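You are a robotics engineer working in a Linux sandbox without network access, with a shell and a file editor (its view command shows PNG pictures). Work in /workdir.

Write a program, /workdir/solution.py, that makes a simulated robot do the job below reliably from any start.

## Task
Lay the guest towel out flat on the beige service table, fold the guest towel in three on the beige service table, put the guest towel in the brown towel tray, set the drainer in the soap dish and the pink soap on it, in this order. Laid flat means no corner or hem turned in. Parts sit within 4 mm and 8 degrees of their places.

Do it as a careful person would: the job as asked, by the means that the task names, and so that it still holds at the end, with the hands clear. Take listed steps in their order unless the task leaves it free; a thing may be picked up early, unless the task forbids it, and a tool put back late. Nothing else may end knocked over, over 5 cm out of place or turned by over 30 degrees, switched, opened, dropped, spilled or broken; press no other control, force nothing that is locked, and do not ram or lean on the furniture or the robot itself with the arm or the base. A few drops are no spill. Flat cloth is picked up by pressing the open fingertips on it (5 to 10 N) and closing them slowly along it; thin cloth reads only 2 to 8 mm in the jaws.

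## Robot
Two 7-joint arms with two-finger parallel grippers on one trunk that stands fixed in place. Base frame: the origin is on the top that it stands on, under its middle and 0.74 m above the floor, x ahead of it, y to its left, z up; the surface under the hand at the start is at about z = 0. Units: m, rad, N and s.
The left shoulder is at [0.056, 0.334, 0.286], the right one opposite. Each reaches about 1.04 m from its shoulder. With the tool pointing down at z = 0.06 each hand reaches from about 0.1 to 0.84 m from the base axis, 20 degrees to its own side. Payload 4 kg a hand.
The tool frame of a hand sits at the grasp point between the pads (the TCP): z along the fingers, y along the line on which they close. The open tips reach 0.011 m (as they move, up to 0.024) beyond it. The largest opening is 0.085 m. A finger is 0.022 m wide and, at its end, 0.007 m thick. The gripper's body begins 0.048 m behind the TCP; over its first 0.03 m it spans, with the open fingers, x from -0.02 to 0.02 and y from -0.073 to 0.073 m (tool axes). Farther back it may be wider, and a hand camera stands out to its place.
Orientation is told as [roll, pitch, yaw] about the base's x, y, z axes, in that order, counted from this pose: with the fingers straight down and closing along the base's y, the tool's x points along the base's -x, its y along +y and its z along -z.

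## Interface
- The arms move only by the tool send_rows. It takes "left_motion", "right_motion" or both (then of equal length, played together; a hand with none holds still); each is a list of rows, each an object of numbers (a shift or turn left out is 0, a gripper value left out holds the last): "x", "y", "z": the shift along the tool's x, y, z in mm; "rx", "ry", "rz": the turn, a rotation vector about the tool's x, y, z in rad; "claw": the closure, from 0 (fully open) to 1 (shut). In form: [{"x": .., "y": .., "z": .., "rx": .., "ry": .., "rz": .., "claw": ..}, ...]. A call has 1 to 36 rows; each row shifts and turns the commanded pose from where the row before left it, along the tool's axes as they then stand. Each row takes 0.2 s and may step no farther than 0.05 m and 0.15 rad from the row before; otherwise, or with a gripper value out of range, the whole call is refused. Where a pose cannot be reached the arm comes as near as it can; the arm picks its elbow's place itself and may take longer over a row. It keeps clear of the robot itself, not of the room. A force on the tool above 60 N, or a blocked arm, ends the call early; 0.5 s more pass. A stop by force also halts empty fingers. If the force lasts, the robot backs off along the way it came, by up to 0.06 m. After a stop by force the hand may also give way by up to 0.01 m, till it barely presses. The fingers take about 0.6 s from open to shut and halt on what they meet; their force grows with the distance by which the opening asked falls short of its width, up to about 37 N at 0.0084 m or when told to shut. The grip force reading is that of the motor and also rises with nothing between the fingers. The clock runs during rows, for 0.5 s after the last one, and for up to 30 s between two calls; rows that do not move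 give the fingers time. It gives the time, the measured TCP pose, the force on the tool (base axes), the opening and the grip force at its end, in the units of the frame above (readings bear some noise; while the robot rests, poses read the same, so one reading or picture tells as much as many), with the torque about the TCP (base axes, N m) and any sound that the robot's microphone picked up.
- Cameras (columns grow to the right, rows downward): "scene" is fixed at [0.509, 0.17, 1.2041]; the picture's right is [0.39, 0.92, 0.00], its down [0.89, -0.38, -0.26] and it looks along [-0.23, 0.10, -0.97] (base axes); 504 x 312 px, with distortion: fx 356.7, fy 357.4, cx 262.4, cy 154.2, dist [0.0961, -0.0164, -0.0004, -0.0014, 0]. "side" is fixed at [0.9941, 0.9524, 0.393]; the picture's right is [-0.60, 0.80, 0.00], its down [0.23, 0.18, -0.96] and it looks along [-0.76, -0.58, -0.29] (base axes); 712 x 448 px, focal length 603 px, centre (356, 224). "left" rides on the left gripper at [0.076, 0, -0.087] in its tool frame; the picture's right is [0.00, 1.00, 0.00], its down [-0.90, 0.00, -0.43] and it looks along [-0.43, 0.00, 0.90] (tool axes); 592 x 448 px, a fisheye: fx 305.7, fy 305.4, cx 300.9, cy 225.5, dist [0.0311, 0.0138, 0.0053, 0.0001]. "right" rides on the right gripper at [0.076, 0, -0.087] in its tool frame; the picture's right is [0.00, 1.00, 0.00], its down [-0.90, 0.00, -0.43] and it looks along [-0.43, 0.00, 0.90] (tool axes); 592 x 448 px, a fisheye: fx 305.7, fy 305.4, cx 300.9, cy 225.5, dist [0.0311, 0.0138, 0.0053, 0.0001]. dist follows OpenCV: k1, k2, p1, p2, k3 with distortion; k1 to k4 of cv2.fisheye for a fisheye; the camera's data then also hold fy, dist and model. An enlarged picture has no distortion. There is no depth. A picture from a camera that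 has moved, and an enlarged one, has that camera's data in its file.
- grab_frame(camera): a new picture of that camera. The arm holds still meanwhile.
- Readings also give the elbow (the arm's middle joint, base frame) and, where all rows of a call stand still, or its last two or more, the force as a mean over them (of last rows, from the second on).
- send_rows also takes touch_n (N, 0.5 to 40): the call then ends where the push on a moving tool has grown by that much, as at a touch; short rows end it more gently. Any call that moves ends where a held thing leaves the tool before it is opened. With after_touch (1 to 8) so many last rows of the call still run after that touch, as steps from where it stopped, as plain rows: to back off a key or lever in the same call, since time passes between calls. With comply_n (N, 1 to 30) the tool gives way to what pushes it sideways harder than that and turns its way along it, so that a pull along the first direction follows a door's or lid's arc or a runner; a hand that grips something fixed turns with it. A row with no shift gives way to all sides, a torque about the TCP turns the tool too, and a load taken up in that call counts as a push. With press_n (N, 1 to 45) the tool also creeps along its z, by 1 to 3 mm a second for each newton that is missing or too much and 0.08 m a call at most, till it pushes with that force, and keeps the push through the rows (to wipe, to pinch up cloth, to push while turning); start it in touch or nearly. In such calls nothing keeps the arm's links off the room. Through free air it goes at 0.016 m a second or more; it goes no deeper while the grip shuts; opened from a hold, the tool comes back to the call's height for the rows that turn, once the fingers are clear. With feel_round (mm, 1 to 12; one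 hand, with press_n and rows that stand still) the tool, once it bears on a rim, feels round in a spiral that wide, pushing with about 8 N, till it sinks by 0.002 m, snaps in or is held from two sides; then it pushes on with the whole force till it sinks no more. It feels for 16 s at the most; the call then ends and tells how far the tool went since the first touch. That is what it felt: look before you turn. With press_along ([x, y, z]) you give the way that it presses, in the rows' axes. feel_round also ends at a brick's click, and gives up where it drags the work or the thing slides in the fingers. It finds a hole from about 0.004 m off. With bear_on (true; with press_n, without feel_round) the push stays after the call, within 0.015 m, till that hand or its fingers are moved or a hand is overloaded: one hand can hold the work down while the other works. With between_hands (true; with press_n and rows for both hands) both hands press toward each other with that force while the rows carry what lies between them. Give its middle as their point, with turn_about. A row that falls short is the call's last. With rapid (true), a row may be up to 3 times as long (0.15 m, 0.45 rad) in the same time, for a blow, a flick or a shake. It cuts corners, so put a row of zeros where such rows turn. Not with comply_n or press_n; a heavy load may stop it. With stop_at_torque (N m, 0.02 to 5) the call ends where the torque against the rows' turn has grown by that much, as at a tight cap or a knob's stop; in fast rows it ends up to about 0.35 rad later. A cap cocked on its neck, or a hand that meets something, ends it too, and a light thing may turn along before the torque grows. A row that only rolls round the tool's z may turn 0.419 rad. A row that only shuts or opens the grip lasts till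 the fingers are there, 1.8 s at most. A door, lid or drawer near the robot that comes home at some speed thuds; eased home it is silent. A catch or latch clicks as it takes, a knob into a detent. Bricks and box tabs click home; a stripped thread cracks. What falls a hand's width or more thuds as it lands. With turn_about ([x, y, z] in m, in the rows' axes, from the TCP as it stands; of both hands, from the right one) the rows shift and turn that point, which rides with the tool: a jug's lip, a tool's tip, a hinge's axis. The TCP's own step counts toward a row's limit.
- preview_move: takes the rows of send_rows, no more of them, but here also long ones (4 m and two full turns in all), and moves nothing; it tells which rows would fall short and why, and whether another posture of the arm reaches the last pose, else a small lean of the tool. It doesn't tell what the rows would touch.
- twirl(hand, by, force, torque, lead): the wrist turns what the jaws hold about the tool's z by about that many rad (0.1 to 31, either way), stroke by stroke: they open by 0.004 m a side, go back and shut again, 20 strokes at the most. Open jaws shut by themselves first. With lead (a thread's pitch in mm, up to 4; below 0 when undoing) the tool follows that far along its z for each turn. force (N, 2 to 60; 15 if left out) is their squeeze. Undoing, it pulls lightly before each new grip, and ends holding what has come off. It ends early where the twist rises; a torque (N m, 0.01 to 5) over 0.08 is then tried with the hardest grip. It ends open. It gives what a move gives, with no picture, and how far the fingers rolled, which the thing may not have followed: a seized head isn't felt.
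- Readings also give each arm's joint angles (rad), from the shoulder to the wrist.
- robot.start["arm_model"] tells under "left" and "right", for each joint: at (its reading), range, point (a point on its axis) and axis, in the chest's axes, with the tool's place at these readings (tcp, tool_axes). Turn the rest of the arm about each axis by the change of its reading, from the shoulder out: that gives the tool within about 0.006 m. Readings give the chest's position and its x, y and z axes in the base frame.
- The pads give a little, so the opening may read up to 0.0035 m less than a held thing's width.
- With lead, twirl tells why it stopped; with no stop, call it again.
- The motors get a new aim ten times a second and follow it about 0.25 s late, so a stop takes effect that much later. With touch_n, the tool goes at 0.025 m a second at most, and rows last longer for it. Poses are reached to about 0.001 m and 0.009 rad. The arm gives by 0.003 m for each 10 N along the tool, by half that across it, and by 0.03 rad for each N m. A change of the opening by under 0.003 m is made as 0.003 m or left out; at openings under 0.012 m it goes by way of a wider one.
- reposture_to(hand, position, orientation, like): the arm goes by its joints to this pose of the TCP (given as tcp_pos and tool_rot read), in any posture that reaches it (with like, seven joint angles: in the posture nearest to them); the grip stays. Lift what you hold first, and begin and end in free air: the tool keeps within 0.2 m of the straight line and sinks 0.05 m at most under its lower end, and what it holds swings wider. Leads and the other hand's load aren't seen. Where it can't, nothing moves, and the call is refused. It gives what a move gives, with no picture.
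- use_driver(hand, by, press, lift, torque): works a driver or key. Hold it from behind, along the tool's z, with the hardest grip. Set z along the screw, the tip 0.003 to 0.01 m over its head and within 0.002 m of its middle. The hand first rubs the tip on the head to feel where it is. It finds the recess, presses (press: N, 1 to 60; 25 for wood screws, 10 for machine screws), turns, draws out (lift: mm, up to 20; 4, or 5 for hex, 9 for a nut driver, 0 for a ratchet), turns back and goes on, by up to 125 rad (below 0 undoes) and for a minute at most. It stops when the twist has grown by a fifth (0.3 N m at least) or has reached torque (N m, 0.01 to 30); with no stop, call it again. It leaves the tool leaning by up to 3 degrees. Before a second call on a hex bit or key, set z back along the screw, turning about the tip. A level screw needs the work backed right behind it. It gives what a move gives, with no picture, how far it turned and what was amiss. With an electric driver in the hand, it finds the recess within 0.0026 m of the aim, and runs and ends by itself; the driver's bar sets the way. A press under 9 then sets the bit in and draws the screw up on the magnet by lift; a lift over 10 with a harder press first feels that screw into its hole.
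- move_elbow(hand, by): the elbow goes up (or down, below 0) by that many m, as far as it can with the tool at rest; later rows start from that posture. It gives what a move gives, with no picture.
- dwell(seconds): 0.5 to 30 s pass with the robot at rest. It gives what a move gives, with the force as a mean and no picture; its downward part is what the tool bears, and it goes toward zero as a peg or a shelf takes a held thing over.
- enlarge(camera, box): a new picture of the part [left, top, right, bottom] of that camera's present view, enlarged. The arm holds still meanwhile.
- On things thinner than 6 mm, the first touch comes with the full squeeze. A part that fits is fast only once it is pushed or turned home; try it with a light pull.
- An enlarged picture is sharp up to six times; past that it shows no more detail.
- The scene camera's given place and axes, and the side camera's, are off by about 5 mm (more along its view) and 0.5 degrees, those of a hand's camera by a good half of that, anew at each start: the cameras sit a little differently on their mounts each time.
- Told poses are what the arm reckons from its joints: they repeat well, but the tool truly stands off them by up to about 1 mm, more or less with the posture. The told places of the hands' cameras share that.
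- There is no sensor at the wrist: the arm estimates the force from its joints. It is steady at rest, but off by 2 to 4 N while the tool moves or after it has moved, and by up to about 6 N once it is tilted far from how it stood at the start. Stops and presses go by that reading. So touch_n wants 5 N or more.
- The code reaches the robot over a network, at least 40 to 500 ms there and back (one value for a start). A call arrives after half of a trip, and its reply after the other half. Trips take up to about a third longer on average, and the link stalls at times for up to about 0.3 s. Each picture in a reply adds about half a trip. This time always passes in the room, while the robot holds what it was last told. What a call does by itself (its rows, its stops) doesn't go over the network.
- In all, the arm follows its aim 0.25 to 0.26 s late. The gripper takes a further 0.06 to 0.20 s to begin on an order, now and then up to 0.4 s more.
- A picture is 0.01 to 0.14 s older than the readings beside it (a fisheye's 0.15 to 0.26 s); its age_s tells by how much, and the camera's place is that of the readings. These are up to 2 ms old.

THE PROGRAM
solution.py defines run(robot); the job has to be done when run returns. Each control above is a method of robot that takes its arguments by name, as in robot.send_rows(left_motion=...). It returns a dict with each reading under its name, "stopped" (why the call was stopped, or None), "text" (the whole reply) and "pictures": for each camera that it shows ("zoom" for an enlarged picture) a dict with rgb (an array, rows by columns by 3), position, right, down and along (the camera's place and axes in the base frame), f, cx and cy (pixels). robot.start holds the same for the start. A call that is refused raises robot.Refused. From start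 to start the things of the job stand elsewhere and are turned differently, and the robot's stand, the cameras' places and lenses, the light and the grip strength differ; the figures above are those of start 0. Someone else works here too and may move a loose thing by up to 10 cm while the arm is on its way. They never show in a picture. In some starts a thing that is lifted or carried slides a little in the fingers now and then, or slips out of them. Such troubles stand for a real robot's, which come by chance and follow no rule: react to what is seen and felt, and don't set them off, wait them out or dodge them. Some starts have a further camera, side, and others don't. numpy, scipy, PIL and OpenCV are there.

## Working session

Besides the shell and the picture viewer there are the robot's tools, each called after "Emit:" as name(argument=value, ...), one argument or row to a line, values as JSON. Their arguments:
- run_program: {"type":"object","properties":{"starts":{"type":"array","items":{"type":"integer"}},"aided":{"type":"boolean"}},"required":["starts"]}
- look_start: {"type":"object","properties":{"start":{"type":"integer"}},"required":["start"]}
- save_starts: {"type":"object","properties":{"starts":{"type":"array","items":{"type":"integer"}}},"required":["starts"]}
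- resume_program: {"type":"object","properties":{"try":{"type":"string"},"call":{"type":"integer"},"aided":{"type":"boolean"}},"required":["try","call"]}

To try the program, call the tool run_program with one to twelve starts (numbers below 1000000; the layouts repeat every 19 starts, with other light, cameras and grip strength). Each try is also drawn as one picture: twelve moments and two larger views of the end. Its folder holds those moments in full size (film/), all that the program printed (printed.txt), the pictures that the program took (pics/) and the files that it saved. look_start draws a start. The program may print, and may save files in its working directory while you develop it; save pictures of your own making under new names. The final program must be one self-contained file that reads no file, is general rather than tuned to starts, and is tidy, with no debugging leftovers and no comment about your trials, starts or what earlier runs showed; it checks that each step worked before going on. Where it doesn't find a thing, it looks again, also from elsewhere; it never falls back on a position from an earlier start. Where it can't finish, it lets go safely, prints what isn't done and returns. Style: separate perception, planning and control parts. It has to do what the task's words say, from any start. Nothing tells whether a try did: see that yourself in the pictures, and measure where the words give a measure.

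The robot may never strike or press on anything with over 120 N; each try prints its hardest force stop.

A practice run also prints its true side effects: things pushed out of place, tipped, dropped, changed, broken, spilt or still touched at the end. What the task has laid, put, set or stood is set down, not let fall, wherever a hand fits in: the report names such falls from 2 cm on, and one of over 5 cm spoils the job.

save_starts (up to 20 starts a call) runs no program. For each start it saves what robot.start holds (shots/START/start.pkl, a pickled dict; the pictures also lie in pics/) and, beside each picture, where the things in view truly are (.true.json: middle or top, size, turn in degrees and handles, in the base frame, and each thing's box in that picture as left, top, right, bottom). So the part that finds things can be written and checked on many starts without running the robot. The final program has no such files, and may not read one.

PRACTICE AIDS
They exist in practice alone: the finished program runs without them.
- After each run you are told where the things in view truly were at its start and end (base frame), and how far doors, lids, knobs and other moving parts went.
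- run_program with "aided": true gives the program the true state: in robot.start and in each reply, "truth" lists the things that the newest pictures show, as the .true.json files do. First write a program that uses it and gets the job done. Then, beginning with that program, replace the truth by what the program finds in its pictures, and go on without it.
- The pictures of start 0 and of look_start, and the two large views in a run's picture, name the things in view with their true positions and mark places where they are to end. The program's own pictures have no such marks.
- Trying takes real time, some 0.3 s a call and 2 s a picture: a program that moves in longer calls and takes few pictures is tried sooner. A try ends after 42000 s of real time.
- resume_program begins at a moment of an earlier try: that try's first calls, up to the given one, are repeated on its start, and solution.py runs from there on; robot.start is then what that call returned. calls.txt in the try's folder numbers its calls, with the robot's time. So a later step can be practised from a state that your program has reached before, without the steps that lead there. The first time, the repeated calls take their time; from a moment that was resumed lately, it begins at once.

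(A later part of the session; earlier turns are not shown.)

```bash
cd /workdir; python3 -c "
import pickle,json,glob
for i in range(19):
    s=pickle.load(open(f'shots/{i}/start.pkl','rb'))
    p=s['pictures']['scene']
    print(i,list(s['pictures']),p['position'],p['rgb'].shape,p['f'],s['left_tcp_pos'],s['right_tcp_pos'],s['left_tool_rot'],s['right_tool_rot'])
    t=json.load(open(f'shots/{i}/pics/000_scene.true.json'))
    for o in (t if isinstance(t,list) else t.get('things',t)):
        print('    ',{k:v for k,v in o.items() if k!='box'})
"
```

```text
0 ['scene', 'right', 'left', 'side'] [0.509  0.17   1.2041] (312, 504, 3) 356.7 [0.1684, 0.6628, 0.3233] [0.3735, 0.0442, 0.2744] [0.0, 0.0, 0.0] [0.0, 0.0, 0.0]
     {'name': 'guest towel', 'centre': [0.077, 0.527, 0.024], 'corners': [[0.141, 0.628, 0.007], [-0.057, 0.533, 0.031], [-0.012, 0.42, 0.048], [0.207, 0.539, 0.023]], 'top_z': 0.062, 'own_corners': [[0.2, 0.541, 0.007], [0.141, 0.628, 0.007], [-0.047, 0.54, 0.024], [-0.012, 0.42, 0.048]], 'lies_open': 0.27}
     {'name': 'beige service table', 'top': [0.18, 0.2, 0.0], 'size': [1.2, 0.78], 'yaw': 90.0}
     {'name': 'towel tray', 'top': [0.324, -0.174, 0.004], 'size': [0.222, 0.342], 'yaw': 96.0}
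     {'name': 'soap drainer', 'centre': [0.43, 0.564, 0.014], 'size': [0.097, 0.057, 0.02], 'yaw': 180.0, 'tilt': 0, 'foot_top_z': [0.004, 0.024]}
     {'name': 'guest soap', 'centre': [0.43, 0.644, 0.015], 'size': [0.066, 0.042, 0.022], 'yaw': 180.0, 'tilt': 0, 'foot_top_z': [0.004, 0.026]}
     {'name': 'laundry tub', 'centre': [0.075, 0.529, 0.033], 'size': [0.135, 0.26, 0.065], 'yaw': 115.0, 'tilt': 0, 'foot_top_z': [0.0, 0.065]}
     {'name': 'brown towel tray', 'centre': [0.324, -0.174, 0.011], 'size': [0.23, 0.35, 0.022], 'yaw': 96.0, 'tilt': 0, 'foot_top_z': [0.0, 0.022]}
     {'name': 'soap tray', 'centre': [0.43, 0.55, 0.006], 'size': [0.26, 0.14, 0.012], 'yaw': 90.0, 'tilt': 0, 'foot_top_z': [0.0, 0.012]}
1 ['scene', 'right', 'left', 'side'] [ 0.2668 -0.0314  1.1941] (312, 504, 3) 388.8 [0.424, 0.3398, 0.3312] [0.3763, -0.0167, 0.2717] [0.0, 0.0, -0.001] [0.0, -0.002, 0.0]
     {'name': 'guest towel', 'centre': [0.288, 0.183, 0.024], 'corners': [[0.35, 0.286, 0.007], [0.154, 0.185, 0.031], [0.203, 0.074, 0.048], [0.418, 0.199, 0.023]], 'top_z': 0.062, 'own_corners': [[0.411, 0.2, 0.007], [0.35, 0.286, 0.007], [0.164, 0.192, 0.024], [0.203, 0.074, 0.048]], 'lies_open': 0.27}
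     {'name': 'beige service table', 'top': [0.33, -0.15, 0.0], 'size': [1.2, 0.78], 'yaw': 90.0}
     {'name': 'towel tray', 'top': [0.489, -0.467, 0.004], 'size': [0.222, 0.342], 'yaw': 72.0}
     {'name': 'soap drainer', 'centre': [0.58, 0.214, 0.014], 'size': [0.097, 0.057, 0.02], 'yaw': 180.0, 'tilt': 0, 'foot_top_z': [0.004, 0.024]}
     {'name': 'guest soap', 'centre': [0.58, 0.294, 0.015], 'size': [0.066, 0.042, 0.022], 'yaw': 180.0, 'tilt': 0, 'foot_top_z': [0.004, 0.026]}
     {'name': 'laundry tub', 'centre': [0.287, 0.185, 0.033], 'size': [0.135, 0.26, 0.065], 'yaw': 117.0, 'tilt': 0, 'foot_top_z': [0.0, 0.065]}
     {'name': 'soap dish', 'centre': [0.58, 0.12, 0.012], 'size': [0.11, 0.07, 0.016], 'yaw': 180.0, 'tilt': 0, 'foot_top_z': [0.004, 0.02]}
     {'name': 'soap tray', 'centre': [0.58, 0.2, 0.006], 'size': [0.26, 0.14, 0.012], 'yaw': 90.0, 'tilt': 0, 'foot_top_z': [0.0, 0.012]}
2 ['scene', 'right', 'left', 'side'] [0.4664 0.2509 1.1221] (312, 504, 3) 264.6 [0.4848, 0.48, 0.294] [0.3752, -0.0082, 0.3247] [0.0, 0.0, 0.0] [0.0, 0.0, 0.002]
     {'name': 'guest towel', 'centre': [0.278, 0.201, 0.024], 'corners': [[0.166, 0.275, 0.031], [0.147, 0.156, 0.048], [0.396, 0.144, 0.023], [0.385, 0.254, 0.007]], 'top_z': 0.062, 'own_corners': [[0.39, 0.149, 0.007], [0.385, 0.254, 0.007], [0.179, 0.276, 0.024], [0.147, 0.156, 0.048]], 'lies_open': 0.26}
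     {'name': 'beige service table', 'top': [0.33, -0.15, 0.0], 'size': [1.2, 0.78], 'yaw': 90.0}
     {'name': 'towel tray', 'top': [0.469, -0.415, 0.004], 'size': [0.222, 0.342], 'yaw': 92.0}
     {'name': 'soap drainer', 'centre': [0.58, 0.214, 0.014], 'size': [0.097, 0.057, 0.02], 'yaw': 180.0, 'tilt': 0, 'foot_top_z': [0.004, 0.024]}
     {'name': 'guest soap', 'centre': [0.58, 0.294, 0.015], 'size': [0.066, 0.042, 0.022], 'yaw': 180.0, 'tilt': 0, 'foot_top_z': [0.004, 0.026]}
     {'name': 'laundry tub', 'centre': [0.277, 0.203, 0.033], 'size': [0.135, 0.26, 0.065], 'yaw': 84.0, 'tilt': 0, 'foot_top_z': [0.0, 0.065]}
     {'name': 'soap dish', 'centre': [0.58, 0.12, 0.012], 'size': [0.11, 0.07, 0.016], 'yaw': 180.0, 'tilt': 0, 'foot_top_z': [0.004, 0.02]}
     {'name': 'soap tray', 'centre': [0.58, 0.2, 0.006], 'size': [0.26, 0.14, 0.012], 'yaw': 90.0, 'tilt': 0, 'foot_top_z': [0.0, 0.012]}
3 ['scene', 'right', 'left', 'side'] [ 0.7796 -0.219   1.4603] (312, 504, 3) 417.7 [0.3722, 0.2709, 0.3301] [0.3757, -0.0201, 0.2615] [0.001, -0.002, 0.002] [0.0, 0.0, 0.001]
     {'name': 'guest towel', 'centre': [0.264, 0.175, 0.024], 'corners': [[0.184, 0.282, 0.031], [0.125, 0.176, 0.048], [0.355, 0.081, 0.023], [0.383, 0.188, 0.007]], 'top_z': 0.062, 'own_corners': [[0.352, 0.087, 0.007], [0.383, 0.188, 0.007], [0.196, 0.279, 0.024], [0.125, 0.176, 0.048]], 'lies_open': 0.27}
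     {'name': 'beige service table', 'top': [0.33, -0.15, 0.0], 'size': [1.2, 0.78], 'yaw': 90.0}
     {'name': 'towel tray', 'top': [0.495, -0.434, 0.004], 'size': [0.222, 0.342], 'yaw': 105.0}
     {'name': 'soap drainer', 'centre': [0.58, 0.214, 0.014], 'size': [0.097, 0.057, 0.02], 'yaw': 180.0, 'tilt': 0, 'foot_top_z': [0.004, 0.024]}
     {'name': 'guest soap', 'centre': [0.58, 0.294, 0.015], 'size': [0.066, 0.042, 0.022], 'yaw': 180.0, 'tilt': 0, 'foot_top_z': [0.004, 0.026]}
     {'name': 'laundry tub', 'centre': [0.264, 0.177, 0.033], 'size': [0.135, 0.26, 0.065], 'yaw': 64.0, 'tilt': 0, 'foot_top_z': [0.0, 0.065]}
     {'name': 'soap dish', 'centre': [0.58, 0.12, 0.012], 'size': [0.11, 0.07, 0.016], 'yaw': 180.0, 'tilt': 0, 'foot_top_z': [0.004, 0.02]}
     {'name': 'soap tray', 'centre': [0.58, 0.2, 0.006], 'size': [0.26, 0.14, 0.012], 'yaw': 90.0, 'tilt': 0, 'foot_top_z': [0.0, 0.012]}
4 ['scene', 'right', 'left', 'side'] [ 0.6363 -0.1908  1.1096] (312, 504, 3) 324.2 [0.4136, 0.3526, 0.3358] [0.3763, -0.0234, 0.3497] [0.0, -0.002, 0.0] [0.0, -0.002, -0.001]
     {'name': 'guest towel', 'centre': [0.324, 0.195, 0.024], 'corners': [[0.403, 0.285, 0.007], [0.192, 0.221, 0.031], [0.22, 0.103, 0.048], [0.455, 0.187, 0.023]], 'top_z': 0.062, 'own_corners': [[0.447, 0.19, 0.007], [0.403, 0.285, 0.007], [0.204, 0.227, 0.024], [0.22, 0.103, 0.048]], 'lies_open': 0.27}
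     {'name': 'beige service table', 'top': [0.33, -0.15, 0.0], 'size': [1.2, 0.78], 'yaw': 90.0}
     {'name': 'towel tray', 'top': [0.477, -0.377, 0.004], 'size': [0.222, 0.342], 'yaw': 107.0}
     {'name': 'soap drainer', 'centre': [0.58, 0.214, 0.014], 'size': [0.097, 0.057, 0.02], 'yaw': 180.0, 'tilt': 0, 'foot_top_z': [0.004, 0.024]}
     {'name': 'guest soap', 'centre': [0.58, 0.294, 0.015], 'size': [0.066, 0.042, 0.022], 'yaw': 180.0, 'tilt': 0, 'foot_top_z': [0.004, 0.026]}
     {'name': 'laundry tub', 'centre': [0.322, 0.197, 0.033], 'size': [0.135, 0.26, 0.065], 'yaw': 106.0, 'tilt': 0, 'foot_top_z': [0.0, 0.065]}
     {'name': 'soap tray', 'centre': [0.58, 0.2, 0.006], 'size': [0.26, 0.14, 0.012], 'yaw': 90.0, 'tilt': 0, 'foot_top_z': [0.0, 0.012]}
     {'name': 'soap dish', 'centre': [0.58, 0.12, 0.012], 'size': [0.11, 0.07, 0.016], 'yaw': 180.0, 'tilt': 0, 'foot_top_z': [0.004, 0.02]}
5 ['scene', 'right', 'left', 'side'] [0.3929 0.1959 1.1531] (312, 504, 3) 381.3 [0.4835, 0.4456, 0.3314] [0.3756, -0.0187, 0.2597] [0.0, 0.0, 0.0] [0.0, 0.0, 0.0]
     {'name': 'guest towel', 'centre': [0.466, 0.4, 0.024], 'corners': [[0.468, 0.534, 0.031], [0.357, 0.485, 0.048], [0.481, 0.27, 0.023], [0.568, 0.338, 0.007]], 'top_z': 0.062, 'own_corners': [[0.482, 0.277, 0.007], [0.568, 0.338, 0.007], [0.476, 0.524, 0.024], [0.357, 0.485, 0.048]], 'lies_open': 0.26}
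     {'name': 'beige service table', 'top': [0.269, 0.085, 0.0], 'size': [1.2, 0.78], 'yaw': 45.0}
     {'name': 'towel tray', 'top': [0.231, -0.206, 0.004], 'size': [0.222, 0.342], 'yaw': 44.0}
     {'name': 'soap drainer', 'centre': [0.703, 0.166, 0.014], 'size': [0.097, 0.057, 0.02], 'yaw': 135.0, 'tilt': 0, 'foot_top_z': [0.004, 0.024]}
     {'name': 'guest soap', 'centre': [0.759, 0.222, 0.015], 'size': [0.066, 0.042, 0.022], 'yaw': 135.0, 'tilt': 0, 'foot_top_z': [0.004, 0.026]}
     {'name': 'laundry tub', 'centre': [0.467, 0.401, 0.033], 'size': [0.135, 0.26, 0.065], 'yaw': 26.0, 'tilt': 0, 'foot_top_z': [0.0, 0.065]}
     {'name': 'brown towel tray', 'centre': [0.231, -0.206, 0.011], 'size': [0.23, 0.35, 0.022], 'yaw': 44.0, 'tilt': 0, 'foot_top_z': [0.0, 0.022]}
     {'name': 'soap dish', 'centre': [0.636, 0.099, 0.012], 'size': [0.11, 0.07, 0.016], 'yaw': 135.0, 'tilt': 0, 'foot_top_z': [0.004, 0.02]}
     {'name': 'soap tray', 'centre': [0.693, 0.156, 0.006], 'size': [0.26, 0.14, 0.012], 'yaw': 45.0, 'tilt': 0, 'foot_top_z': [0.0, 0.012]}
6 ['scene', 'right', 'left', 'side'] [ 0.0255 -0.386   1.4672] (312, 504, 3) 336.9 [0.3821, 0.2555, 0.3437] [0.4557, -0.0656, 0.2608] [0.0, 0.002, 0.002] [0.0, 0.0, -0.002]
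     {'name': 'guest towel', 'centre': [0.315, 0.206, 0.024], 'corners': [[0.225, 0.305, 0.031], [0.177, 0.194, 0.048], [0.415, 0.122, 0.023], [0.432, 0.231, 0.007]], 'top_z': 0.062, 'own_corners': [[0.411, 0.128, 0.007], [0.432, 0.231, 0.007], [0.237, 0.303, 0.024], [0.177, 0.194, 0.048]], 'lies_open': 0.27}
     {'name': 'beige service table', 'top': [0.33, -0.15, 0.0], 'size': [1.2, 0.78], 'yaw': 90.0}
     {'name': 'towel tray', 'top': [0.462, -0.442, 0.004], 'size': [0.222, 0.342], 'yaw': 111.0}
     {'name': 'soap drainer', 'centre': [0.58, 0.214, 0.014], 'size': [0.097, 0.057, 0.02], 'yaw': 180.0, 'tilt': 0, 'foot_top_z': [0.004, 0.024]}
     {'name': 'guest soap', 'centre': [0.58, 0.294, 0.015], 'size': [0.066, 0.042, 0.022], 'yaw': 180.0, 'tilt': 0, 'foot_top_z': [0.004, 0.026]}
     {'name': 'laundry tub', 'centre': [0.315, 0.209, 0.033], 'size': [0.135, 0.26, 0.065], 'yaw': 70.0, 'tilt': 0, 'foot_top_z': [0.0, 0.065]}
     {'name': 'soap dish', 'centre': [0.58, 0.12, 0.012], 'size': [0.11, 0.07, 0.016], 'yaw': 180.0, 'tilt': 0, 'foot_top_z': [0.004, 0.02]}
     {'name': 'soap tray', 'centre': [0.58, 0.2, 0.006], 'size': [0.26, 0.14, 0.012], 'yaw': 90.0, 'tilt': 0, 'foot_top_z': [0.0, 0.012]}
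7 ['scene', 'right', 'left', 'side'] [ 0.4455 -0.3313  1.1385] (312, 504, 3) 233.1 [0.443, 0.3145, 0.2475] [0.4515, -0.0858, 0.241] [-0.002, -0.001, 0.0] [0.0, 0.0, 0.0]
     {'name': 'guest towel', 'centre': [0.306, 0.186, 0.024], 'corners': [[0.205, 0.274, 0.031], [0.17, 0.158, 0.048], [0.415, 0.113, 0.023], [0.42, 0.224, 0.007]], 'top_z': 0.062, 'own_corners': [[0.411, 0.119, 0.007], [0.42, 0.224, 0.007], [0.218, 0.273, 0.024], [0.17, 0.158, 0.048]], 'lies_open': 0.27}
     {'name': 'beige service table', 'top': [0.33, -0.15, 0.0], 'size': [1.2, 0.78], 'yaw': 90.0}
     {'name': 'towel tray', 'top': [0.466, -0.427, 0.004], 'size': [0.222, 0.342], 'yaw': 104.0}
     {'name': 'soap drainer', 'centre': [0.58, 0.214, 0.014], 'size': [0.097, 0.057, 0.02], 'yaw': 180.0, 'tilt': 0, 'foot_top_z': [0.004, 0.024]}
     {'name': 'guest soap', 'centre': [0.58, 0.294, 0.015], 'size': [0.066, 0.042, 0.022], 'yaw': 180.0, 'tilt': 0, 'foot_top_z': [0.004, 0.026]}
     {'name': 'laundry tub', 'centre': [0.306, 0.188, 0.033], 'size': [0.135, 0.26, 0.065], 'yaw': 76.0, 'tilt': 0, 'foot_top_z': [0.0, 0.065]}
     {'name': 'soap tray', 'centre': [0.58, 0.2, 0.006], 'size': [0.26, 0.14, 0.012], 'yaw': 90.0, 'tilt': 0, 'foot_top_z': [0.0, 0.012]}
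     {'name': 'soap dish', 'centre': [0.58, 0.12, 0.012], 'size': [0.11, 0.07, 0.016], 'yaw': 180.0, 'tilt': 0, 'foot_top_z': [0.004, 0.02]}
     {'name': 'brown towel tray', 'centre': [0.466, -0.427, 0.011], 'size': [0.23, 0.35, 0.022], 'yaw': 104.0, 'tilt': 0, 'foot_top_z': [0.0, 0.022]}
8 ['scene', 'right', 'left', 'side'] [ 0.3969 -0.1842  1.124 ] (312, 504, 3) 247.1 [0.5273, 0.3504, 0.2767] [0.4489, -0.0986, 0.2727] [0.0, 0.0, 0.0] [0.0, 0.0, 0.0]
     {'name': 'guest towel', 'centre': [0.208, 0.14, 0.024], 'corners': [[0.13, 0.25, 0.031], [0.069, 0.145, 0.048], [0.297, 0.045, 0.023], [0.327, 0.151, 0.007]], 'top_z': 0.062, 'own_corners': [[0.294, 0.052, 0.007], [0.327, 0.151, 0.007], [0.142, 0.246, 0.024], [0.069, 0.145, 0.048]], 'lies_open': 0.27}
     {'name': 'beige service table', 'top': [0.28, -0.2, 0.0], 'size': [1.2, 0.78], 'yaw': 90.0}
     {'name': 'towel tray', 'top': [0.464, -0.421, 0.004], 'size': [0.222, 0.342], 'yaw': 87.0}
     {'name': 'soap drainer', 'centre': [0.53, 0.164, 0.014], 'size': [0.097, 0.057, 0.02], 'yaw': 180.0, 'tilt': 0, 'foot_top_z': [0.004, 0.024]}
     {'name': 'guest soap', 'centre': [0.53, 0.244, 0.015], 'size': [0.066, 0.042, 0.022], 'yaw': 180.0, 'tilt': 0, 'foot_top_z': [0.004, 0.026]}
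     {'name': 'soap dish', 'centre': [0.53, 0.07, 0.012], 'size': [0.11, 0.07, 0.016], 'yaw': 180.0, 'tilt': 0, 'foot_top_z': [0.004, 0.02]}
     {'name': 'soap tray', 'centre': [0.53, 0.15, 0.006], 'size': [0.26, 0.14, 0.012], 'yaw': 90.0, 'tilt': 0, 'foot_top_z': [0.0, 0.012]}
     {'name': 'brown towel tray', 'centre': [0.464, -0.421, 0.011], 'size': [0.23, 0.35, 0.022], 'yaw': 87.0, 'tilt': 0, 'foot_top_z': [0.0, 0.022]}
     {'name': 'laundry tub', 'centre': [0.208, 0.143, 0.033], 'size': [0.135, 0.26, 0.065], 'yaw': 63.0, 'tilt': 0, 'foot_top_z': [0.0, 0.065]}
9 ['scene', 'right', 'left', 'side'] [ 0.8738 -0.0247  1.4241] (312, 504, 3) 417.7 [0.4883, 0.4041, 0.2893] [0.3766, 0.0081, 0.3307] [0.0, 0.0, 0.0] [0.002, -0.002, 0.0]
     {'name': 'guest towel', 'centre': [0.445, 0.4, 0.024], 'corners': [[0.461, 0.533, 0.031], [0.346, 0.496, 0.048], [0.447, 0.269, 0.023], [0.54, 0.328, 0.007]], 'top_z': 0.062, 'own_corners': [[0.449, 0.276, 0.007], [0.54, 0.328, 0.007], [0.467, 0.522, 0.024], [0.346, 0.496, 0.048]], 'lies_open': 0.27}
     {'name': 'beige service table', 'top': [0.269, 0.085, 0.0], 'size': [1.2, 0.78], 'yaw': 45.0}
     {'name': 'towel tray', 'top': [0.193, -0.203, 0.004], 'size': [0.222, 0.342], 'yaw': 46.0}
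     {'name': 'soap drainer', 'centre': [0.703, 0.165, 0.014], 'size': [0.097, 0.057, 0.02], 'yaw': 135.0, 'tilt': 0, 'foot_top_z': [0.004, 0.024]}
     {'name': 'guest soap', 'centre': [0.759, 0.222, 0.015], 'size': [0.066, 0.042, 0.022], 'yaw': 135.0, 'tilt': 0, 'foot_top_z': [0.004, 0.026]}
     {'name': 'laundry tub', 'centre': [0.447, 0.402, 0.033], 'size': [0.135, 0.26, 0.065], 'yaw': 20.0, 'tilt': 0, 'foot_top_z': [0.0, 0.065]}
     {'name': 'soap dish', 'centre': [0.636, 0.099, 0.012], 'size': [0.11, 0.07, 0.016], 'yaw': 135.0, 'tilt': 0, 'foot_top_z': [0.004, 0.02]}
     {'name': 'brown towel tray', 'centre': [0.193, -0.203, 0.011], 'size': [0.23, 0.35, 0.022], 'yaw': 46.0, 'tilt': 0, 'foot_top_z': [0.0, 0.022]}
     {'name': 'soap tray', 'centre': [0.693, 0.156, 0.006], 'size': [0.26, 0.14, 0.012], 'yaw': 45.0, 'tilt': 0, 'foot_top_z': [0.0, 0.012]}
10 ['scene', 'right', 'left', 'side'] [ 0.7373 -0.0211  1.0714] (312, 504, 3) 415.5 [0.5273, 0.4022, 0.2418] [0.3753, -0.0266, 0.3327] [0.0, 0.0, -0.001] [0.0, 0.002, 0.0]
     {'name': 'guest towel', 'centre': [0.294, 0.189, 0.024], 'corners': [[0.21, 0.293, 0.031], [0.156, 0.185, 0.048], [0.389, 0.099, 0.023], [0.413, 0.207, 0.007]], 'top_z': 0.062, 'own_corners': [[0.385, 0.105, 0.007], [0.413, 0.207, 0.007], [0.222, 0.291, 0.024], [0.156, 0.185, 0.048]], 'lies_open': 0.26}
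     {'name': 'beige service table', 'top': [0.33, -0.15, 0.0], 'size': [1.2, 0.78], 'yaw': 90.0}
     {'name': 'towel tray', 'top': [0.484, -0.399, 0.004], 'size': [0.222, 0.342], 'yaw': 92.0}
     {'name': 'soap drainer', 'centre': [0.58, 0.214, 0.014], 'size': [0.097, 0.057, 0.02], 'yaw': 180.0, 'tilt': 0, 'foot_top_z': [0.004, 0.024]}
     {'name': 'guest soap', 'centre': [0.58, 0.294, 0.015], 'size': [0.066, 0.042, 0.022], 'yaw': 180.0, 'tilt': 0, 'foot_top_z': [0.004, 0.026]}
     {'name': 'soap tray', 'centre': [0.58, 0.2, 0.006], 'size': [0.26, 0.14, 0.012], 'yaw': 90.0, 'tilt': 0, 'foot_top_z': [0.0, 0.012]}
     {'name': 'soap dish', 'centre': [0.58, 0.12, 0.012], 'size': [0.11, 0.07, 0.016], 'yaw': 180.0, 'tilt': 0, 'foot_top_z': [0.004, 0.02]}
     {'name': 'laundry tub', 'centre': [0.294, 0.191, 0.033], 'size': [0.135, 0.26, 0.065], 'yaw': 66.0, 'tilt': 0, 'foot_top_z': [0.0, 0.065]}
11 ['scene', 'right', 'left', 'side'] [ 0.4741 -0.2853  1.1502] (312, 504, 3) 236.4 [0.511, 0.4125, 0.3022] [0.3693, -0.0735, 0.3234] [0.0, -0.002, 0.0] [0.0, 0.0, 0.0]
     {'name': 'guest towel', 'centre': [0.351, 0.188, 0.024], 'corners': [[0.448, 0.258, 0.007], [0.229, 0.243, 0.031], [0.23, 0.122, 0.048], [0.476, 0.151, 0.023]], 'top_z': 0.062, 'own_corners': [[0.47, 0.155, 0.007], [0.448, 0.258, 0.007], [0.241, 0.246, 0.024], [0.23, 0.122, 0.048]], 'lies_open': 0.26}
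     {'name': 'beige service table', 'top': [0.33, -0.15, 0.0], 'size': [1.2, 0.78], 'yaw': 90.0}
     {'name': 'towel tray', 'top': [0.482, -0.439, 0.004], 'size': [0.222, 0.342], 'yaw': 78.0}
     {'name': 'soap drainer', 'centre': [0.58, 0.214, 0.014], 'size': [0.097, 0.057, 0.02], 'yaw': 180.0, 'tilt': 0, 'foot_top_z': [0.004, 0.024]}
     {'name': 'guest soap', 'centre': [0.58, 0.294, 0.015], 'size': [0.066, 0.042, 0.022], 'yaw': 180.0, 'tilt': 0, 'foot_top_z': [0.004, 0.026]}
     {'name': 'soap tray', 'centre': [0.58, 0.2, 0.006], 'size': [0.26, 0.14, 0.012], 'yaw': 90.0, 'tilt': 0, 'foot_top_z': [0.0, 0.012]}
     {'name': 'laundry tub', 'centre': [0.35, 0.19, 0.033], 'size': [0.135, 0.26, 0.065], 'yaw': 93.0, 'tilt': 0, 'foot_top_z': [0.0, 0.065]}
     {'name': 'soap dish', 'centre': [0.58, 0.12, 0.012], 'size': [0.11, 0.07, 0.016], 'yaw': 180.0, 'tilt': 0, 'foot_top_z': [0.004, 0.02]}
12 ['scene', 'right', 'left', 'side'] [ 0.6566 -0.2293  1.1243] (312, 504, 3) 315.2 [0.4934, 0.4552, 0.2965] [0.3753, -0.0298, 0.2889] [0.0, 0.0, -0.002] [0.002, -0.002, 0.0]
     {'name': 'guest towel', 'centre': [0.3, 0.199, 0.024], 'corners': [[0.186, 0.269, 0.031], [0.171, 0.149, 0.048], [0.42, 0.146, 0.023], [0.405, 0.256, 0.007]], 'top_z': 0.062, 'own_corners': [[0.414, 0.151, 0.007], [0.405, 0.256, 0.007], [0.198, 0.271, 0.024], [0.171, 0.149, 0.048]], 'lies_open': 0.26}
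     {'name': 'beige service table', 'top': [0.33, -0.15, 0.0], 'size': [1.2, 0.78], 'yaw': 90.0}
     {'name': 'towel tray', 'top': [0.469, -0.41, 0.004], 'size': [0.222, 0.342], 'yaw': 69.0}
     {'name': 'soap drainer', 'centre': [0.58, 0.214, 0.014], 'size': [0.097, 0.057, 0.02], 'yaw': 180.0, 'tilt': 0, 'foot_top_z': [0.004, 0.024]}
     {'name': 'guest soap', 'centre': [0.58, 0.294, 0.015], 'size': [0.066, 0.042, 0.022], 'yaw': 180.0, 'tilt': 0, 'foot_top_z': [0.004, 0.026]}
     {'name': 'laundry tub', 'centre': [0.299, 0.202, 0.033], 'size': [0.135, 0.26, 0.065], 'yaw': 86.0, 'tilt': 0, 'foot_top_z': [0.0, 0.065]}
     {'name': 'soap dish', 'centre': [0.58, 0.12, 0.012], 'size': [0.11, 0.07, 0.016], 'yaw': 180.0, 'tilt': 0, 'foot_top_z': [0.004, 0.02]}
     {'name': 'soap tray', 'centre': [0.58, 0.2, 0.006], 'size': [0.26, 0.14, 0.012], 'yaw': 90.0, 'tilt': 0, 'foot_top_z': [0.0, 0.012]}
13 ['scene', 'right', 'left', 'side'] [0.5231 0.0279 1.147 ] (312, 504, 3) 377.2 [0.526, 0.4333, 0.332] [0.3755, -0.0215, 0.3292] [0.0, 0.002, 0.002] [0.0, 0.0, 0.0]
     {'name': 'guest towel', 'centre': [0.291, 0.197, 0.024], 'corners': [[0.176, 0.266, 0.031], [0.163, 0.145, 0.048], [0.411, 0.145, 0.023], [0.396, 0.255, 0.007]], 'top_z': 0.062, 'own_corners': [[0.406, 0.15, 0.007], [0.396, 0.255, 0.007], [0.189, 0.267, 0.024], [0.163, 0.145, 0.048]], 'lies_open': 0.26}
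     {'name': 'beige service table', 'top': [0.33, -0.15, 0.0], 'size': [1.2, 0.78], 'yaw': 90.0}
     {'name': 'towel tray', 'top': [0.501, -0.38, 0.004], 'size': [0.222, 0.342], 'yaw': 108.0}
     {'name': 'soap drainer', 'centre': [0.58, 0.214, 0.014], 'size': [0.097, 0.057, 0.02], 'yaw': 180.0, 'tilt': 0, 'foot_top_z': [0.004, 0.024]}
     {'name': 'guest soap', 'centre': [0.58, 0.294, 0.015], 'size': [0.066, 0.042, 0.022], 'yaw': 180.0, 'tilt': 0, 'foot_top_z': [0.004, 0.026]}
     {'name': 'laundry tub', 'centre': [0.29, 0.199, 0.033], 'size': [0.135, 0.26, 0.065], 'yaw': 86.0, 'tilt': 0, 'foot_top_z': [0.0, 0.065]}
     {'name': 'soap dish', 'centre': [0.58, 0.12, 0.012], 'size': [0.11, 0.07, 0.016], 'yaw': 180.0, 'tilt': 0, 'foot_top_z': [0.004, 0.02]}
     {'name': 'soap tray', 'centre': [0.58, 0.2, 0.006], 'size': [0.26, 0.14, 0.012], 'yaw': 90.0, 'tilt': 0, 'foot_top_z': [0.0, 0.012]}
14 ['scene', 'right', 'left', 'side'] [ 0.1605 -0.3528  1.1495] (312, 504, 3) 237.6 [0.4568, 0.4248, 0.2739] [0.4482, -0.1021, 0.2752] [0.0, -0.002, -0.002] [-0.002, 0.002, 0.0]
     {'name': 'guest towel', 'centre': [0.332, 0.214, 0.024], 'corners': [[0.216, 0.281, 0.031], [0.204, 0.161, 0.048], [0.453, 0.163, 0.023], [0.436, 0.273, 0.007]], 'top_z': 0.062, 'own_corners': [[0.447, 0.168, 0.007], [0.436, 0.273, 0.007], [0.229, 0.283, 0.024], [0.204, 0.161, 0.048]], 'lies_open': 0.26}
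     {'name': 'beige service table', 'top': [0.33, -0.15, 0.0], 'size': [1.2, 0.78], 'yaw': 90.0}
     {'name': 'towel tray', 'top': [0.498, -0.501, 0.004], 'size': [0.222, 0.342], 'yaw': 100.0}
     {'name': 'soap drainer', 'centre': [0.58, 0.214, 0.014], 'size': [0.097, 0.057, 0.02], 'yaw': 180.0, 'tilt': 0, 'foot_top_z': [0.004, 0.024]}
     {'name': 'guest soap', 'centre': [0.58, 0.294, 0.015], 'size': [0.066, 0.042, 0.022], 'yaw': 180.0, 'tilt': 0, 'foot_top_z': [0.004, 0.026]}
     {'name': 'laundry tub', 'centre': [0.331, 0.216, 0.033], 'size': [0.135, 0.26, 0.065], 'yaw': 87.0, 'tilt': 0, 'foot_top_z': [0.0, 0.065]}
     {'name': 'soap dish', 'centre': [0.58, 0.12, 0.012], 'size': [0.11, 0.07, 0.016], 'yaw': 180.0, 'tilt': 0, 'foot_top_z': [0.004, 0.02]}
     {'name': 'soap tray', 'centre': [0.58, 0.2, 0.006], 'size': [0.26, 0.14, 0.012], 'yaw': 90.0, 'tilt': 0, 'foot_top_z': [0.0, 0.012]}
15 ['scene', 'right', 'left', 'side'] [ 0.4985 -0.1193  1.1562] (312, 504, 3) 288.0 [0.5061, 0.4305, 0.311] [0.3762, -0.011, 0.2618] [-0.002, -0.003, -0.002] [0.0, 0.0, 0.0]
     {'name': 'guest towel', 'centre': [0.321, 0.192, 0.024], 'corners': [[0.382, 0.295, 0.007], [0.187, 0.194, 0.031], [0.237, 0.083, 0.048], [0.451, 0.209, 0.023]], 'top_z': 0.062, 'own_corners': [[0.444, 0.21, 0.007], [0.382, 0.295, 0.007], [0.197, 0.201, 0.024], [0.237, 0.083, 0.048]], 'lies_open': 0.27}
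     {'name': 'beige service table', 'top': [0.33, -0.15, 0.0], 'size': [1.2, 0.78], 'yaw': 90.0}
     {'name': 'towel tray', 'top': [0.515, -0.406, 0.004], 'size': [0.222, 0.342], 'yaw': 103.0}
     {'name': 'soap drainer', 'centre': [0.58, 0.214, 0.014], 'size': [0.097, 0.057, 0.02], 'yaw': 180.0, 'tilt': 0, 'foot_top_z': [0.004, 0.024]}
     {'name': 'guest soap', 'centre': [0.58, 0.294, 0.015], 'size': [0.066, 0.042, 0.022], 'yaw': 180.0, 'tilt': 0, 'foot_top_z': [0.004, 0.026]}
     {'name': 'laundry tub', 'centre': [0.319, 0.194, 0.033], 'size': [0.135, 0.26, 0.065], 'yaw': 117.0, 'tilt': 0, 'foot_top_z': [0.0, 0.065]}
     {'name': 'soap dish', 'centre': [0.58, 0.12, 0.012], 'size': [0.11, 0.07, 0.016], 'yaw': 180.0, 'tilt': 0, 'foot_top_z': [0.004, 0.02]}
     {'name': 'soap tray', 'centre': [0.58, 0.2, 0.006], 'size': [0.26, 0.14, 0.012], 'yaw': 90.0, 'tilt': 0, 'foot_top_z': [0.0, 0.012]}
16 ['scene', 'right', 'left', 'side'] [ 0.0422 -0.0759  1.5243] (312, 504, 3) 417.7 [0.4575, 0.2931, 0.2867] [0.4546, -0.0664, 0.259] [0.002, 0.0, 0.0] [0.0, 0.0, 0.0]
     {'name': 'guest towel', 'centre': [0.296, 0.195, 0.024], 'corners': [[0.376, 0.284, 0.007], [0.165, 0.222, 0.031], [0.192, 0.104, 0.048], [0.426, 0.186, 0.023]], 'top_z': 0.062, 'own_corners': [[0.419, 0.189, 0.007], [0.376, 0.284, 0.007], [0.176, 0.228, 0.024], [0.192, 0.104, 0.048]], 'lies_open': 0.26}
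     {'name': 'beige service table', 'top': [0.33, -0.15, 0.0], 'size': [1.2, 0.78], 'yaw': 90.0}
     {'name': 'towel tray', 'top': [0.501, -0.512, 0.004], 'size': [0.222, 0.342], 'yaw': 103.0}
     {'name': 'soap drainer', 'centre': [0.58, 0.214, 0.014], 'size': [0.097, 0.057, 0.02], 'yaw': 180.0, 'tilt': 0, 'foot_top_z': [0.004, 0.024]}
     {'name': 'guest soap', 'centre': [0.58, 0.294, 0.015], 'size': [0.066, 0.042, 0.022], 'yaw': 180.0, 'tilt': 0, 'foot_top_z': [0.004, 0.026]}
     {'name': 'soap tray', 'centre': [0.58, 0.2, 0.006], 'size': [0.26, 0.14, 0.012], 'yaw': 90.0, 'tilt': 0, 'foot_top_z': [0.0, 0.012]}
     {'name': 'laundry tub', 'centre': [0.294, 0.197, 0.033], 'size': [0.135, 0.26, 0.065], 'yaw': 106.0, 'tilt': 0, 'foot_top_z': [0.0, 0.065]}
     {'name': 'soap dish', 'centre': [0.58, 0.12, 0.012], 'size': [0.11, 0.07, 0.016], 'yaw': 180.0, 'tilt': 0, 'foot_top_z': [0.004, 0.02]}
17 ['scene', 'right', 'left', 'side'] [ 0.5005 -0.2447  1.1604] (312, 504, 3) 286.0 [0.4891, 0.3919, 0.3019] [0.535, -0.0967, 0.2407] [0.0, 0.0, 0.0] [0.0, 0.0, 0.0]
     {'name': 'guest towel', 'centre': [0.304, 0.207, 0.024], 'corners': [[0.393, 0.287, 0.007], [0.177, 0.248, 0.031], [0.191, 0.128, 0.048], [0.433, 0.184, 0.023]], 'top_z': 0.062, 'own_corners': [[0.427, 0.188, 0.007], [0.393, 0.287, 0.007], [0.188, 0.252, 0.024], [0.191, 0.128, 0.048]], 'lies_open': 0.26}
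     {'name': 'beige service table', 'top': [0.33, -0.15, 0.0], 'size': [1.2, 0.78], 'yaw': 90.0}
     {'name': 'towel tray', 'top': [0.469, -0.421, 0.004], 'size': [0.222, 0.342], 'yaw': 111.0}
     {'name': 'soap drainer', 'centre': [0.58, 0.214, 0.014], 'size': [0.097, 0.057, 0.02], 'yaw': 180.0, 'tilt': 0, 'foot_top_z': [0.004, 0.024]}
     {'name': 'guest soap', 'centre': [0.58, 0.294, 0.015], 'size': [0.066, 0.042, 0.022], 'yaw': 180.0, 'tilt': 0, 'foot_top_z': [0.004, 0.026]}
     {'name': 'soap dish', 'centre': [0.58, 0.12, 0.012], 'size': [0.11, 0.07, 0.016], 'yaw': 180.0, 'tilt': 0, 'foot_top_z': [0.004, 0.02]}
     {'name': 'soap tray', 'centre': [0.58, 0.2, 0.006], 'size': [0.26, 0.14, 0.012], 'yaw': 90.0, 'tilt': 0, 'foot_top_z': [0.0, 0.012]}
     {'name': 'laundry tub', 'centre': [0.303, 0.209, 0.033], 'size': [0.135, 0.26, 0.065], 'yaw': 100.0, 'tilt': 0, 'foot_top_z': [0.0, 0.065]}
     {'name': 'brown towel tray', 'centre': [0.469, -0.421, 0.011], 'size': [0.23, 0.35, 0.022], 'yaw': 111.0, 'tilt': 0, 'foot_top_z': [0.0, 0.022]}
18 ['scene', 'right', 'left', 'side'] [ 0.5603 -0.0462  1.1844] (312, 504, 3) 384.3 [0.4583, 0.4287, 0.2638] [0.4532, -0.0788, 0.3497] [0.0, 0.0, 0.0] [0.0, -0.002, 0.0]
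     {'name': 'guest towel', 'centre': [0.255, 0.202, 0.024], 'corners': [[0.154, 0.29, 0.031], [0.119, 0.174, 0.048], [0.364, 0.13, 0.023], [0.368, 0.241, 0.007]], 'top_z': 0.062, 'own_corners': [[0.359, 0.136, 0.007], [0.368, 0.241, 0.007], [0.166, 0.289, 0.024], [0.119, 0.174, 0.048]], 'lies_open': 0.26}
     {'name': 'beige service table', 'top': [0.33, -0.15, 0.0], 'size': [1.2, 0.78], 'yaw': 90.0}
     {'name': 'towel tray', 'top': [0.495, -0.499, 0.004], 'size': [0.222, 0.342], 'yaw': 98.0}
     {'name': 'soap drainer', 'centre': [0.58, 0.214, 0.014], 'size': [0.097, 0.057, 0.02], 'yaw': 180.0, 'tilt': 0, 'foot_top_z': [0.004, 0.024]}
     {'name': 'guest soap', 'centre': [0.58, 0.294, 0.015], 'size': [0.066, 0.042, 0.022], 'yaw': 180.0, 'tilt': 0, 'foot_top_z': [0.004, 0.026]}
     {'name': 'soap tray', 'centre': [0.58, 0.2, 0.006], 'size': [0.26, 0.14, 0.012], 'yaw': 90.0, 'tilt': 0, 'foot_top_z': [0.0, 0.012]}
     {'name': 'laundry tub', 'centre': [0.254, 0.205, 0.033], 'size': [0.135, 0.26, 0.065], 'yaw': 76.0, 'tilt': 0, 'foot_top_z': [0.0, 0.065]}
     {'name': 'soap dish', 'centre': [0.58, 0.12, 0.012], 'size': [0.11, 0.07, 0.016], 'yaw': 180.0, 'tilt': 0, 'foot_top_z': [0.004, 0.02]}
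```

```bash
cd /workdir; mkdir -p tools view; cat > tools/mont.py <<'EOF'
import cv2, numpy as np
def montage(imgs, cols, w=None, labels=None):
    if w is None: w=imgs[0].shape[1]
    out=[]
    h=int(round(imgs[0].shape[0]*w/imgs[0].shape[1]))
    for k,im in enumerate(imgs):
        if im.ndim==2: im=cv2.cvtColor(im,cv2.COLOR_GRAY2BGR)
        s=min(w/im.shape[1],h/im.shape[0])
        r=cv2.resize(im,(int(im.shape[1]*s),int(im.shape[0]*s)),interpolation=cv2.INTER_AREA if s<1 else cv2.INTER_CUBIC)
        c=np.zeros((h,w,3),np.uint8); c[:r.shape[0],:r.shape[1]]=r
        if labels is not None: cv2.putText(c,str(labels[k]),(4,16),0,0.5,(0,255,255),1)
        out.append(c)
    while len(out)%cols: out.append(np.zeros_like(out[0]))
    return np.vstack([np.hstack(out[i:i+cols]) for i in range(0,len(out),cols)])
EOF
python3 -c "
import sys; sys.path.insert(0,'tools')
from mont import *
import pickle
S=[pickle.load(open(f'shots/{i}/start.pkl','rb')) for i in range(19)]
for cam in ['scene','left','right','side']:
    cv2.imwrite(f'view/{cam}.png',montage([s['pictures'][cam]['rgb'][:,:,::-1] for s in S],4,480,range(19)))
"
```

```text
(no output)
```

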